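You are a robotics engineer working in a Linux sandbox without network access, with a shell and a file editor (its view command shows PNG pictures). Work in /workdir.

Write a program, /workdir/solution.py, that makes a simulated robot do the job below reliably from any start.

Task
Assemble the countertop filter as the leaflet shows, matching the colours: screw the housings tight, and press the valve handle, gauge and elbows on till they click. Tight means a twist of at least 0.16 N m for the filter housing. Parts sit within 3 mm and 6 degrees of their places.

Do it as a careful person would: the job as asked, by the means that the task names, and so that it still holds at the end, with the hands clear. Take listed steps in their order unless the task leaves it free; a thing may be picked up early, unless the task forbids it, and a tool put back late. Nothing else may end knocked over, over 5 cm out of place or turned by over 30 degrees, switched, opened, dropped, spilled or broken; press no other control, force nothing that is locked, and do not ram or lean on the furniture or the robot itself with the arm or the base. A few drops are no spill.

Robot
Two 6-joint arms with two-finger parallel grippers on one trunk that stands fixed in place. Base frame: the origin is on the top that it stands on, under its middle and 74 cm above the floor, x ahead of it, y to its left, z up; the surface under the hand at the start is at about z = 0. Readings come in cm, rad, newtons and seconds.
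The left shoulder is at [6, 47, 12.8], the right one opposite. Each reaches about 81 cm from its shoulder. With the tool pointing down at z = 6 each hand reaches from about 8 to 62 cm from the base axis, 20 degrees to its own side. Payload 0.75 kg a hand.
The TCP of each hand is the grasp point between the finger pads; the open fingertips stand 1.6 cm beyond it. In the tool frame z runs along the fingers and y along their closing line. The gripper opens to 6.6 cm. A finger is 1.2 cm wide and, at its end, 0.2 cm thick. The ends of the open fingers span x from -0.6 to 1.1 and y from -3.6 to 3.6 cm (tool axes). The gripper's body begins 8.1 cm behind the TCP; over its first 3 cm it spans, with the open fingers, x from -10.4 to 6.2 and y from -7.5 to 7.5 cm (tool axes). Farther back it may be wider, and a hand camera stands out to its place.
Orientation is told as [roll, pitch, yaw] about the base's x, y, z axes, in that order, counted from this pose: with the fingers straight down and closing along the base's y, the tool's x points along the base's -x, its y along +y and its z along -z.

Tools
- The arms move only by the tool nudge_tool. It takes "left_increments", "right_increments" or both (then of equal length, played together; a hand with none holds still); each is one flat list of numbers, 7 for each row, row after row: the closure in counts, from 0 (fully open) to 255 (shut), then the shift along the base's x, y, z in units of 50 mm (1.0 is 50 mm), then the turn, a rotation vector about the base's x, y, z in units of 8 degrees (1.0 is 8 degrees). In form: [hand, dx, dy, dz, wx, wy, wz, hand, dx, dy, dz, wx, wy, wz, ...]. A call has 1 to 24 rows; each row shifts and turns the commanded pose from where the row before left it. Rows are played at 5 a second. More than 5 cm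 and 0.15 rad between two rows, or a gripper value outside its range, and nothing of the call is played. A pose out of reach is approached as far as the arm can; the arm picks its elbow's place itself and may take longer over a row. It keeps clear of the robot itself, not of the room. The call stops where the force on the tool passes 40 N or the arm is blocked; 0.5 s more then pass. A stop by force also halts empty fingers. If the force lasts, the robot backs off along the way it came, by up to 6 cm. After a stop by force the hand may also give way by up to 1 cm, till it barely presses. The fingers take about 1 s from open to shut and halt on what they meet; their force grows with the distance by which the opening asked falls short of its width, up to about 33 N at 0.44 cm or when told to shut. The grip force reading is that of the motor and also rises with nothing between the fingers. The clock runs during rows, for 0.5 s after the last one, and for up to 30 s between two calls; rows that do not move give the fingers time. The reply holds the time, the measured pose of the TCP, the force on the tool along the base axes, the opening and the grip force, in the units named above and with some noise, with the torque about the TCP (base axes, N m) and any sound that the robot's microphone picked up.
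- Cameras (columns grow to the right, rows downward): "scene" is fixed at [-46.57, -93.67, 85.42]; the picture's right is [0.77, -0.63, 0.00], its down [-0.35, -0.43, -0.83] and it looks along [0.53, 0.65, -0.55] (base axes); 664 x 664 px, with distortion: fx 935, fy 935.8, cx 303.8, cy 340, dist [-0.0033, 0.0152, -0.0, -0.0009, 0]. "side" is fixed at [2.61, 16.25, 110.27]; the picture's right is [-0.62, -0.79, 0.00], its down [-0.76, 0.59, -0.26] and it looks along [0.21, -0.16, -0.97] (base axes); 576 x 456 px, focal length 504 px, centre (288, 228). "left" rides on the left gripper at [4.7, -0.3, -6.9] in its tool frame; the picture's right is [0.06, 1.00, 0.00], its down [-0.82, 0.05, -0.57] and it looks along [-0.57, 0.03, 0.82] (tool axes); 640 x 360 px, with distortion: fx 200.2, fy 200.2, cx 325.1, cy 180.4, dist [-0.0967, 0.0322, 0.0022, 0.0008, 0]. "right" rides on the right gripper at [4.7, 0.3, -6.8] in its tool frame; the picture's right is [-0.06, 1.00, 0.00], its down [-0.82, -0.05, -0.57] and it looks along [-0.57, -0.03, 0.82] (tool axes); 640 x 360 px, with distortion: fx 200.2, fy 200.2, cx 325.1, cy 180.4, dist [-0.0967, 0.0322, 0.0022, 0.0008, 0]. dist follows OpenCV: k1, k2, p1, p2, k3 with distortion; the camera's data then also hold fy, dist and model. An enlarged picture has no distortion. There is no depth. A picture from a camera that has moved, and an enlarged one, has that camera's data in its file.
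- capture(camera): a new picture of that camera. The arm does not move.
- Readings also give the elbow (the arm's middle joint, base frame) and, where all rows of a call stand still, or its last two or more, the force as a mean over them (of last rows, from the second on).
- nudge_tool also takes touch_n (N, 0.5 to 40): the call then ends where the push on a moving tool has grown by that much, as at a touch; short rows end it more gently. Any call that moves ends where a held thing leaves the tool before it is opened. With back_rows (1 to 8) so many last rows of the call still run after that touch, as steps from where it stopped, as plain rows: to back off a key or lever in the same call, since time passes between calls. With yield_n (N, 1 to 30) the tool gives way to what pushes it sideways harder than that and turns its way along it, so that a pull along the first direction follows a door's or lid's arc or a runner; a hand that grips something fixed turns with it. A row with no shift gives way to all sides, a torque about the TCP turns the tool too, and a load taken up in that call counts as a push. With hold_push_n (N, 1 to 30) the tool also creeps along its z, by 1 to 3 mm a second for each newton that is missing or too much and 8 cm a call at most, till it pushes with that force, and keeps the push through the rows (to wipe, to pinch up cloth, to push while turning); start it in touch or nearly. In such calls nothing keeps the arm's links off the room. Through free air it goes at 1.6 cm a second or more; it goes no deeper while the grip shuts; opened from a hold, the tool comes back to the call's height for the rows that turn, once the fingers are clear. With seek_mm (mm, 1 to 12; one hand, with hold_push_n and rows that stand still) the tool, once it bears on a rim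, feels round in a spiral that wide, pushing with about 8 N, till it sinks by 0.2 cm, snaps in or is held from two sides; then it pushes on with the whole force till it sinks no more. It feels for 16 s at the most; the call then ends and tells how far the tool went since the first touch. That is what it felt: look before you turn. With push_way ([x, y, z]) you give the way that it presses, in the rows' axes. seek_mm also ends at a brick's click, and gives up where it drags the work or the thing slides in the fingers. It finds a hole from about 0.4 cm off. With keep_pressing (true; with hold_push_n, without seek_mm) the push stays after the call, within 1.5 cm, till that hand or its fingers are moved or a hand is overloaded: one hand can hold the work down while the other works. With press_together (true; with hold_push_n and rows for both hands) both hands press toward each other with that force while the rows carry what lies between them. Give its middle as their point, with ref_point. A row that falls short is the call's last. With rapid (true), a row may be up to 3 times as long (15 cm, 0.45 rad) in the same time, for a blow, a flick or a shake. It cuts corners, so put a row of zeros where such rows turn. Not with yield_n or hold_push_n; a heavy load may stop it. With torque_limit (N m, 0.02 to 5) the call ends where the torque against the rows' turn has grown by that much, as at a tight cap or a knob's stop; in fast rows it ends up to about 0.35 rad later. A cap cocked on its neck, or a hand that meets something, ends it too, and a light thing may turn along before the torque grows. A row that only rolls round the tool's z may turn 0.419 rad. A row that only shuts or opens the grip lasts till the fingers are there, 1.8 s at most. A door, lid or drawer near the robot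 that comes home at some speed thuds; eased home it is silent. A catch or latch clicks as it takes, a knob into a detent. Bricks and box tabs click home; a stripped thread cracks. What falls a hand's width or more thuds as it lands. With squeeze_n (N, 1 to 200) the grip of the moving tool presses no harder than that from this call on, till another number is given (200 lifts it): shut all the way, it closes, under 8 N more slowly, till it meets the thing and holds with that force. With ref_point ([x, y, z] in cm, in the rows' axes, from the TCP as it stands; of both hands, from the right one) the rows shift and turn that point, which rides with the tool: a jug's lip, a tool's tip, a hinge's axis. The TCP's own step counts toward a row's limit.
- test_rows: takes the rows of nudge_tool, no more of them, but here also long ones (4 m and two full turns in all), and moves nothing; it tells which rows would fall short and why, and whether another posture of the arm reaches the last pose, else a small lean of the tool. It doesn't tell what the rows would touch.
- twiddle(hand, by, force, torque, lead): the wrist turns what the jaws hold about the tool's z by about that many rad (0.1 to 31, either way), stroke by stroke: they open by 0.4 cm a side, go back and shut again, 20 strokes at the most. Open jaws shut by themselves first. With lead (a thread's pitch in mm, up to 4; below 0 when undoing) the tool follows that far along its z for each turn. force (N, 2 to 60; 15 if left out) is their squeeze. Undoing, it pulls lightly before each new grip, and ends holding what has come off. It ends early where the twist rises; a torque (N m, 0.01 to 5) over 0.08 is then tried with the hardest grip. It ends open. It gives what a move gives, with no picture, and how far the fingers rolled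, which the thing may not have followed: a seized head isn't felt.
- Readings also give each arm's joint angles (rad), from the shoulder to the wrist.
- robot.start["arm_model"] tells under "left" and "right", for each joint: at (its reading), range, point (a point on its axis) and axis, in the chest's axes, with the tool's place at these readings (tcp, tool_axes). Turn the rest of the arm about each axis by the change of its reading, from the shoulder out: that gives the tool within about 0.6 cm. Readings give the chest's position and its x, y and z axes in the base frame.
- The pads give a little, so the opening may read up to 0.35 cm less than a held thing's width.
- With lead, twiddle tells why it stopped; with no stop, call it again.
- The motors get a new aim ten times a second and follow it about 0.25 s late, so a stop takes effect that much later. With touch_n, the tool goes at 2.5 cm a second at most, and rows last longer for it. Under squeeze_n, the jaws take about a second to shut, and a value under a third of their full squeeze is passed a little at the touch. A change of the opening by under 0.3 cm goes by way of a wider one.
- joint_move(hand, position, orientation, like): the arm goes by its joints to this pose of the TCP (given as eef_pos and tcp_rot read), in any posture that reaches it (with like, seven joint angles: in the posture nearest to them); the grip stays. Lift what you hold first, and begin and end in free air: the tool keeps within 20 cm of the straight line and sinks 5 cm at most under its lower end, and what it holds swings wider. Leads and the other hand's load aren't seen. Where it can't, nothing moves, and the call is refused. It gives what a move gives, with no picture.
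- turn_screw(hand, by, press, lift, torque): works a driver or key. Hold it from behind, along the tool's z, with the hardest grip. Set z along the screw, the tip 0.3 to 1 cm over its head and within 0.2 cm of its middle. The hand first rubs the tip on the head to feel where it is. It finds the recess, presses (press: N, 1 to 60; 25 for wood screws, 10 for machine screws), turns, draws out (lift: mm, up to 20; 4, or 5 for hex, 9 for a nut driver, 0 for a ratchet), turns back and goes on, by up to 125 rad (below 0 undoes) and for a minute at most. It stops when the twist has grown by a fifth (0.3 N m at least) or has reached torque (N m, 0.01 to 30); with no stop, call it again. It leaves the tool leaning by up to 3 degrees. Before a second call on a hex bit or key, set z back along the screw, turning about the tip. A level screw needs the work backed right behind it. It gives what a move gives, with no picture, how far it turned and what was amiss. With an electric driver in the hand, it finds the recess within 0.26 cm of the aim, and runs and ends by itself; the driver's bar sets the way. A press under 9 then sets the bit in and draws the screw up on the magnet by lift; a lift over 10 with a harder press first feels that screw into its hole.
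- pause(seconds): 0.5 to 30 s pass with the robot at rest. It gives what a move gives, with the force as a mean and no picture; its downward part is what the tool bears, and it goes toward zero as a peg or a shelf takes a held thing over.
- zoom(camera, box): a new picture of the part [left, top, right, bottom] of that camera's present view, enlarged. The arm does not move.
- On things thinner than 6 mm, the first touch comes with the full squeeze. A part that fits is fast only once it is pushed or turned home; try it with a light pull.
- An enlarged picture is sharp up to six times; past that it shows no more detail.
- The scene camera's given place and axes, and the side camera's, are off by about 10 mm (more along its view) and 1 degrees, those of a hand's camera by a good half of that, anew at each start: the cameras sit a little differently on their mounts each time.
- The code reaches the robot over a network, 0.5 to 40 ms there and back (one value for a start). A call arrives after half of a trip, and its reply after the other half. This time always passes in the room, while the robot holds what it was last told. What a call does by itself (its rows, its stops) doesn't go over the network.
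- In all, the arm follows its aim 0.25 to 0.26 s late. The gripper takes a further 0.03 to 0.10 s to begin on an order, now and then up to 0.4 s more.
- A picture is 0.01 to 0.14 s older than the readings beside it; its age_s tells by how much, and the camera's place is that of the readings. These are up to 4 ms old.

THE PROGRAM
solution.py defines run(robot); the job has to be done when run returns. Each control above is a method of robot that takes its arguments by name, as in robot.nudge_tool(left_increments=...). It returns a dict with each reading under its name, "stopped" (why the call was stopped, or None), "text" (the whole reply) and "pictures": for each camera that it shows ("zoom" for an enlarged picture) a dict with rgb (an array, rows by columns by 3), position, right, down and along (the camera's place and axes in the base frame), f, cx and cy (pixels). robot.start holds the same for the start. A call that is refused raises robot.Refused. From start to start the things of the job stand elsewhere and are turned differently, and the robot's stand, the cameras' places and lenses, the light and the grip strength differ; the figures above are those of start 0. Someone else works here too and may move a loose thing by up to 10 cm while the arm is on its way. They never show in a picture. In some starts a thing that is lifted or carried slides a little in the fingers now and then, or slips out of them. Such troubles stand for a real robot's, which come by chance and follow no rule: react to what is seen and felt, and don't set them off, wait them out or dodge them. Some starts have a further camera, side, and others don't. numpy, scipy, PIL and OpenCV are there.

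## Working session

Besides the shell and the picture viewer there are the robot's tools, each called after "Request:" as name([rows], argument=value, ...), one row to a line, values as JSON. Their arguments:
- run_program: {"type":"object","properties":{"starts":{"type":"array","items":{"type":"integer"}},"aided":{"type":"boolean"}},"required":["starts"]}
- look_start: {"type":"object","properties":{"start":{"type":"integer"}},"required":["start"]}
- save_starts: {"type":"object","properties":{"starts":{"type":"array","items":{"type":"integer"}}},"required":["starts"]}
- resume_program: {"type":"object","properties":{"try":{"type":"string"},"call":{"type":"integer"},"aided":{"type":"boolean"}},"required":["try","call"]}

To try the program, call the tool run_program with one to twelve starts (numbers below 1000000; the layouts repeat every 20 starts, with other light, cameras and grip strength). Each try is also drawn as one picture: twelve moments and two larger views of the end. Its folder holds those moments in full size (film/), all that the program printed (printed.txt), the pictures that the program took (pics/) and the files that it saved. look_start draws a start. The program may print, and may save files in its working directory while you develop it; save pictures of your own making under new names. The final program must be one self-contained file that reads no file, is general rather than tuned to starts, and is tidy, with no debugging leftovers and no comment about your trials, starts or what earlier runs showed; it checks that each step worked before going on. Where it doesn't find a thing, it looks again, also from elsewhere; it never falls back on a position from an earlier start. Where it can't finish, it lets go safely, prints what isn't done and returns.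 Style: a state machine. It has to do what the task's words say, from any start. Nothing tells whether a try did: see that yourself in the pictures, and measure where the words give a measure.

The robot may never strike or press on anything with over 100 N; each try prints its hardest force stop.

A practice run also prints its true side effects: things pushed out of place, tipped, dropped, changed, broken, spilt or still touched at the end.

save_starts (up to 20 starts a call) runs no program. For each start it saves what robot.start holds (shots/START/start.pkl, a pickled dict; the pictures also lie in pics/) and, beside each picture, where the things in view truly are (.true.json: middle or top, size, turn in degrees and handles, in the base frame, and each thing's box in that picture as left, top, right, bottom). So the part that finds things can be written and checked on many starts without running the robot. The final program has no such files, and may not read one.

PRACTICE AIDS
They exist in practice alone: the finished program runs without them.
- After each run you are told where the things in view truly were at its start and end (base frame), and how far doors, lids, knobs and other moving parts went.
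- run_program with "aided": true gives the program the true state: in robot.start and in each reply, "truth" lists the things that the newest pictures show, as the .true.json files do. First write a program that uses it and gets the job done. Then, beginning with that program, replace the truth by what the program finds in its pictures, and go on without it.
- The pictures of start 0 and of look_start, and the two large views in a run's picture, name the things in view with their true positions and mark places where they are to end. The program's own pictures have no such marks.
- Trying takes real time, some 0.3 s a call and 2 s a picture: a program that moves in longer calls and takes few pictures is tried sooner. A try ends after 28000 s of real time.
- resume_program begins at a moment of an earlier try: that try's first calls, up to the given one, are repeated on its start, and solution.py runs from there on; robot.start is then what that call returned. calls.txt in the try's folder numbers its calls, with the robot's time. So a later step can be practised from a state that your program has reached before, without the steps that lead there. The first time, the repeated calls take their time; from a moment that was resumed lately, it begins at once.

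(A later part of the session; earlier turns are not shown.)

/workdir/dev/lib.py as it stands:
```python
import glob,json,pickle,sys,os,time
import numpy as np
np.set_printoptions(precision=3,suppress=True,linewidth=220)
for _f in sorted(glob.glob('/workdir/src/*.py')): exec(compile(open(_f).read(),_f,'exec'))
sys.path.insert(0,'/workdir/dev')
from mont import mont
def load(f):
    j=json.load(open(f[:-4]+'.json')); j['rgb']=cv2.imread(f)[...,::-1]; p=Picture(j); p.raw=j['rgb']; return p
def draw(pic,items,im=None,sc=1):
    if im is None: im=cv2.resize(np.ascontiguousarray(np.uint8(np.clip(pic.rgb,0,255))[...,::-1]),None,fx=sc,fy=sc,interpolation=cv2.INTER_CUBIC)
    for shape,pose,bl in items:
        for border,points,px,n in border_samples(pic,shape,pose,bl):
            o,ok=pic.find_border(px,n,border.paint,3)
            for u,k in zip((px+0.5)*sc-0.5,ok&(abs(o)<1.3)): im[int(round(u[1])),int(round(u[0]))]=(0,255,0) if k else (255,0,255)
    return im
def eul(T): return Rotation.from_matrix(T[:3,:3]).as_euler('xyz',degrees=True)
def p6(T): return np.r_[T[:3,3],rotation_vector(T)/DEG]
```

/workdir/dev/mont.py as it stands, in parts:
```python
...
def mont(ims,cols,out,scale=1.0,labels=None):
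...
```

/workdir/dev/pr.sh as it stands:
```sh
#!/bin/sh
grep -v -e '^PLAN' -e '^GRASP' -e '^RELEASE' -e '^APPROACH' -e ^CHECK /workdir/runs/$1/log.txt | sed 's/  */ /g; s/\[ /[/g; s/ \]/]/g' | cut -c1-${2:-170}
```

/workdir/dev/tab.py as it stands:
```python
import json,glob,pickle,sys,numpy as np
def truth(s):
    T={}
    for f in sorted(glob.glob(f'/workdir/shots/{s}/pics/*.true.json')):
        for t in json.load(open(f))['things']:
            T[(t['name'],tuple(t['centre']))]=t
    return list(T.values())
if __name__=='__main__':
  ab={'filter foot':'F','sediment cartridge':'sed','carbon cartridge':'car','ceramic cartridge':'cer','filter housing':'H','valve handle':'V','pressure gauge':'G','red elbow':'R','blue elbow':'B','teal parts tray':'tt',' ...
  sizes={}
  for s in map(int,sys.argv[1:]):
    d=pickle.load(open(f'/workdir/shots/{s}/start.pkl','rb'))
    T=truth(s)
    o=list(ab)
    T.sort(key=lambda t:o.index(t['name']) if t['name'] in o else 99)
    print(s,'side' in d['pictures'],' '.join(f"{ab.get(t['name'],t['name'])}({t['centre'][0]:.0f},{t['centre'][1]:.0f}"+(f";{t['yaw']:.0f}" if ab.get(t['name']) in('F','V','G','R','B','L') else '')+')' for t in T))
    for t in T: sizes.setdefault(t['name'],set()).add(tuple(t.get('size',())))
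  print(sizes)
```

```bash
cd /workdir/dev && ./pr.sh 023_start7 190 | tail -32; ls ../runs/023_start7/pics | tail -24 | tr '\n' ' '; cat e_x.py ov.py
```

```text
 plan left w 4.0 lean -10 eff 1.5=0.6+0.9 from [20.6 38.8 0.2] to SEAT[26.2 5.6 3.5]
 366 part [20.61 38.82 0.18] tilt[-0.1 0.1] yaw 118.6 sh 0.15 miss [-0.66 0.04 4.73]
gauge, approach: the part isn't where it was
RECOVER gauge call 366 t 684 real 1163
SEARCH gauge call 368 t 688 real 1166
 identify [27.8 43.71 1.59] -> [28.05 44.04 1.01] tilt 0 sh 0.91 3s
 plan left w 4.0 lean -5 eff 1.2=0.2+1.1 from [28. 44. -0.3] to SEAT[26.2 5.6 3.5]
 373 part [27.96 43.86 -0.15] tilt[0.1 -0.2] yaw 93.6 sh 0.96 miss [-0.16 0.02 4.65]
 plan left w 4.0 lean -5 eff 1.2=0.1+1.1 from [28. 43.9 -0.2] to SEAT[26.2 5.6 3.5]
 375 part [28. 43.81 -0.16] tilt[0.2 -0.1] yaw 93.0 sh 0.96 miss [-0.32 -0.1 4.71]
 377 part [28. 43.78 -0.07] tilt[0.3 0.1] yaw 93.4 sh 0.95 miss [-0.02 0.05 1.9]
 379 part [28.01 43.78 -0.03] tilt[0.4 0.1] yaw 93.8 sh 0.97 miss [0.04 -0.06 -0.03]
 382 held w 0.98 dev [0.04 -0. -0.03][0.4 0.3 -0.5] sh 0.97
gauge, grasp: the part isn't between the fingers
RECOVER gauge call 382 t 708 real 1196
SEARCH gauge call 384 t 712 real 1199
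 identify [18.29 10.97 1.56] -> [18.02 11.19 1.43] tilt 3 sh 0.15 2s
 identify [36.71 7.91 1.59] -> [35.35 8.3 1.53] tilt 9 sh 0.00 2s
 identify [26.67 9.16 1.56] -> [27.09 8.81 1.48] tilt 5 sh 0.00 1s
 identify [20.02 7.1 4.35] -> [20.32 7.1 4.34] tilt 0 sh 0.00 2s
 identify [15.68 1.4 4.37] -> [15.63 1.5 4.3] tilt 1 sh 0.06 1s
gauge, search: there is no clear way
RECOVER gauge call 405 t 743 real 1243
SEARCH gauge call 407 t 746 real 1246
 identify [18.28 10.89 1.61] -> [18.04 11.52 1.54] tilt 0 sh 0.18 2s
 identify [40.83 3.24 4.37] -> [41.41 3.32 4.53] tilt 4 sh 0.11 2s
 identify [36.85 7.89 1.6] -> [34.88 7.77 1.48] tilt 6 sh 0.00 2s
 identify [24.34 0.04 4.31] -> [25.43 -0.34 4.47] tilt 0 sh 0.19 2s
 identify [19.95 7.1 4.33] -> [19.92 7.12 4.51] tilt 5 sh 0.00 1s
gauge, search: there is no clear way
FINISH gauge call 428 t 781 real 1295
Not done: gauge, red elbow, blue elbow
457_left.json 457_left.png 458_zoom.json 458_zoom.png 460_left.json 460_left.png 461_zoom.json 461_zoom.png 463_left.json 463_left.png 464_zoom.json 464_zoom.png 466_left.json 466_left.png 468_left.json 468_left.png 469_zoom.json 469_zoom.png 470_zoom.json 470_zoom.png 472_left.json 472_left.png 474_left.json 474_left.png 
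def run(robot):
    spy=_Spy(robot); s=_restore(spy,'/workdir/runs/021_start0/state316_choose.pkl'); out=_sys.stdout; _sys.stdout=open('log.txt','w',buffering=1)
    for job in s.room.jobs[3:6][::-1]:
        s.job=job; job.done=False; s.part=Part(HOUSING,s.room.foot@job.seat(0)); s.straddle(); s.see_seated(); a=s.arm
        s.steer_hand(s.on_housing(s.stroke.start-0.8)); s.see_seated(); a.grip(0); q0=a.joints[5]
        def st(d,n):
            L=[]
            for _ in range(n):
                try: a.play([a.aim+[0,0,0,0,0,d]]*3)
                except Halted: pass
                L.append(f'{(a.joints[5]-q0)/DEG:.1f}:{a.torque@a.pose[:3,2]:.2f}')
            a.look(); print(d,*L,'w',a.width,_true_rel(s))
        st(0,1); st(-0.006,22); st(0.008,30); st(-0.008,30); st(0.012,20)
        a.grip(FULL_WIDTH); s.see_seated(); lift(a,18); s.see_seated(); job.done=True
    _sys.stdout=out
from off import *
def recs(run): return pickle.load(open(f'/workdir/runs/{run}/rec.pkl','rb'))
@lru_cache(None)
def index(run,side):
    F=sorted(glob.glob(f"/workdir/runs/{run}/pics/*_{side}.json")); return F,np.array([json.load(open(f))['position'] for f in F])
@lru_cache(None)
def arm_of(run,side):
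    rb=Fake(0); rb.start=pickle.load(open(f'/workdir/runs/{run}/start.pkl','rb')); return Arm(rb,side)
def pic_of(run,r):
    F,P=index(run,r['side']); a=arm_of(run,r['side']); p=(a.linkage.pose(r['joints'])@inverse(a.given_mount))[:3,3]
    pic=load(F[norm(P-p).argmin()][:-5]+'.png'); pic.remove_cast(r.get('cast',np.zeros(3))); return pic
def overlay(run,r,sc=1):
    p=pic_of(run,r); c=inverse(r['camera']); k=NAMES[r['kind']]; bl=[(s,r['mount']) for s in finger_shape(r['width']).solids]+[(s,c@T) for kk,T in r['placed'] for s in NAMES[kk].screens]; items=[]
    if r['part'] is not None: items.append((k.shape,c@r['part'],bl)); bl=bl+[(s,c@r['part']) for s in k.screens]
    if r['what'] in('sight','check','foot'): items.append((FOOT,c@r['foot'],bl))
    im=draw(p,items,sc=sc); cv2.putText(im,f"{run} {r['n']} {r['what']}",(2,14),0,0.5,(0,255,255),1); return im
if __name__=='__main__':
    ims=[]; run=None; zoom=False
    for a in sys.argv[1:]:
        if 'start' in a: run=a; R=recs(run)
        elif a=='z': zoom=True
        else:
            r=min(R,key=lambda r:abs(r['n']-int(a))); im=overlay(run,r,2 if zoom else 1); ims.append(np.ascontiguousarray(im[:480,330:970]) if zoom else im)
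    mont(ims,min(len(ims),2 if len(ims)<5 else 3),'/workdir/v/a.png')
```

```bash
cd /workdir/dev && ls ../runs/023_start7/pics | grep png | tail -34 | head -16 | tr '\n' ' '; cat mont.py off.py; python3 - <<'E'
from lib import *
F=sorted(glob.glob('/workdir/runs/023_start7/pics/*.png'))
F=[f for f in F if 'left' in f][-16:-12]
print(F)
mont([cv2.imread(f) for f in F],2,'/workdir/v/a.png')
E
```

```text
410_left.png 414_left.png 415_zoom.png 417_left.png 419_left.png 421_left.png 423_left.png 426_left.png 431_left.png 433_left.png 434_zoom.png 436_left.png 438_left.png 439_zoom.png 440_zoom.png 442_left.png import sys,cv2,numpy as np
def mont(ims,cols,out,scale=1.0,labels=None):
    ims=[cv2.resize(i,None,fx=scale,fy=scale,interpolation=cv2.INTER_AREA if scale<1 else cv2.INTER_CUBIC) if scale!=1 else i.copy() for i in ims]
    h=max(i.shape[0] for i in ims);w=max(i.shape[1] for i in ims)
    rows=(len(ims)+cols-1)//cols
    M=np.zeros((rows*h,cols*w,3),np.uint8)
    for k,i in enumerate(ims):
        if i.ndim==2: i=cv2.cvtColor(i,cv2.COLOR_GRAY2BGR)
        if labels: 
            cv2.putText(i,str(labels[k]),(3,14),0,0.5,(0,0,0),3);cv2.putText(i,str(labels[k]),(3,14),0,0.5,(0,255,255),1)
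        M[k//cols*h:k//cols*h+i.shape[0],k%cols*w:k%cols*w+i.shape[1]]=i
    cv2.imwrite(out,M)
if __name__=='__main__':
    out,cols,scale=sys.argv[1],int(sys.argv[2]),float(sys.argv[3])
    mont([cv2.imread(f) for f in sys.argv[4:]],cols,out,scale,[f[-28:] for f in sys.argv[4:]])
from lib import *
from tab import truth
NAMES={'sediment cartridge':CARTRIDGES['sediment'],'carbon cartridge':CARTRIDGES['carbon'],'ceramic cartridge':CARTRIDGES['ceramic'],'filter housing':HOUSING,'valve handle':HANDLE,'pressure gauge':GAUGE,'red elbow':ELBOWS['red'],'blue elbow':ELBOWS['blue']}
class Fake:
    def __init__(s,n): s.start=pickle.load(open(f'/workdir/shots/{n%20}/start.pkl','rb'))
def setup(run,count=6):
    n=int(run.split('start')[1]); rb=Fake(n)
    if os.path.exists(f'/workdir/runs/{run}/start.pkl'): rb.start=pickle.load(open(f'/workdir/runs/{run}/start.pkl','rb'))
    arms=[Arm(rb,h) for h in('left','right')]; views=[]
    for a in arms:
        V=[]
        for f in sorted(glob.glob(f'/workdir/runs/{run}/pics/*_{a.side}.png'))[:count]:
            p=load(f); V.append(View(a,p,a.linkage.joints(p.pose@a.given_mount),6.6))
        a.mount=find_mount(a,V); views+=V
    return n,arms,views
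def show(view,items,things=()):
    c=inverse(view.camera); return draw(view.picture,[(s,c@T,view.blockers(things)) for s,T in items])
def prep(run):
    f=f'/tmp/prep_{run}.pkl'; n,arms,views=setup(run); room=Room(arms,list_jobs())
    if os.path.exists(f): room.foot,room.leaflet,arms[0].errors,arms[1].errors,arms[0].cast,arms[1].cast=pickle.load(open(f,'rb'))
    else:
        F=find_foot(views); S=[(v,track_foot(v,F)) for v in views]; S=[s for s in S if s[1].share>0.55 and s[1].shown>80]
        room.foot=calibrate(arms,S); room.leaflet=find_leaflet(views)
        for a in arms: a.cast=find_cast([s for s in S if s[0].arm is a])
        pickle.dump((room.foot,room.leaflet,arms[0].errors,arms[1].errors,arms[0].cast,arms[1].cast),open(f,'wb'))
    for v in views: v.picture.remove_cast(v.arm.cast)
    return n,room,views,room.fixtures()+[(FOOT.borders[0],room.foot)]+[(s,room.foot) for s in FOOT.solids]
def crop(v,shape,pose,things,size=200,r=None,pts=None):
    c=inverse(v.camera); uv=v.picture.project(apply(c@pose,shape.points if pts is None else pts)); m=(uv.min(0)+uv.max(0))/2; h=max(np.ptp(uv,axis=0).max()/2+5,12)
    im=draw(v.picture,[(shape,c@pose,v.blockers(things))],sc=3); return cv2.resize(cv2.getRectSubPix(im,(int(6*h),int(6*h)),tuple(map(float,3*m))),(size,size),interpolation=cv2.INTER_AREA)
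['/workdir/runs/023_start7/pics/431_left.png', '/workdir/runs/023_start7/pics/433_left.png', '/workdir/runs/023_start7/pics/436_left.png', '/workdir/runs/023_start7/pics/438_left.png']
```

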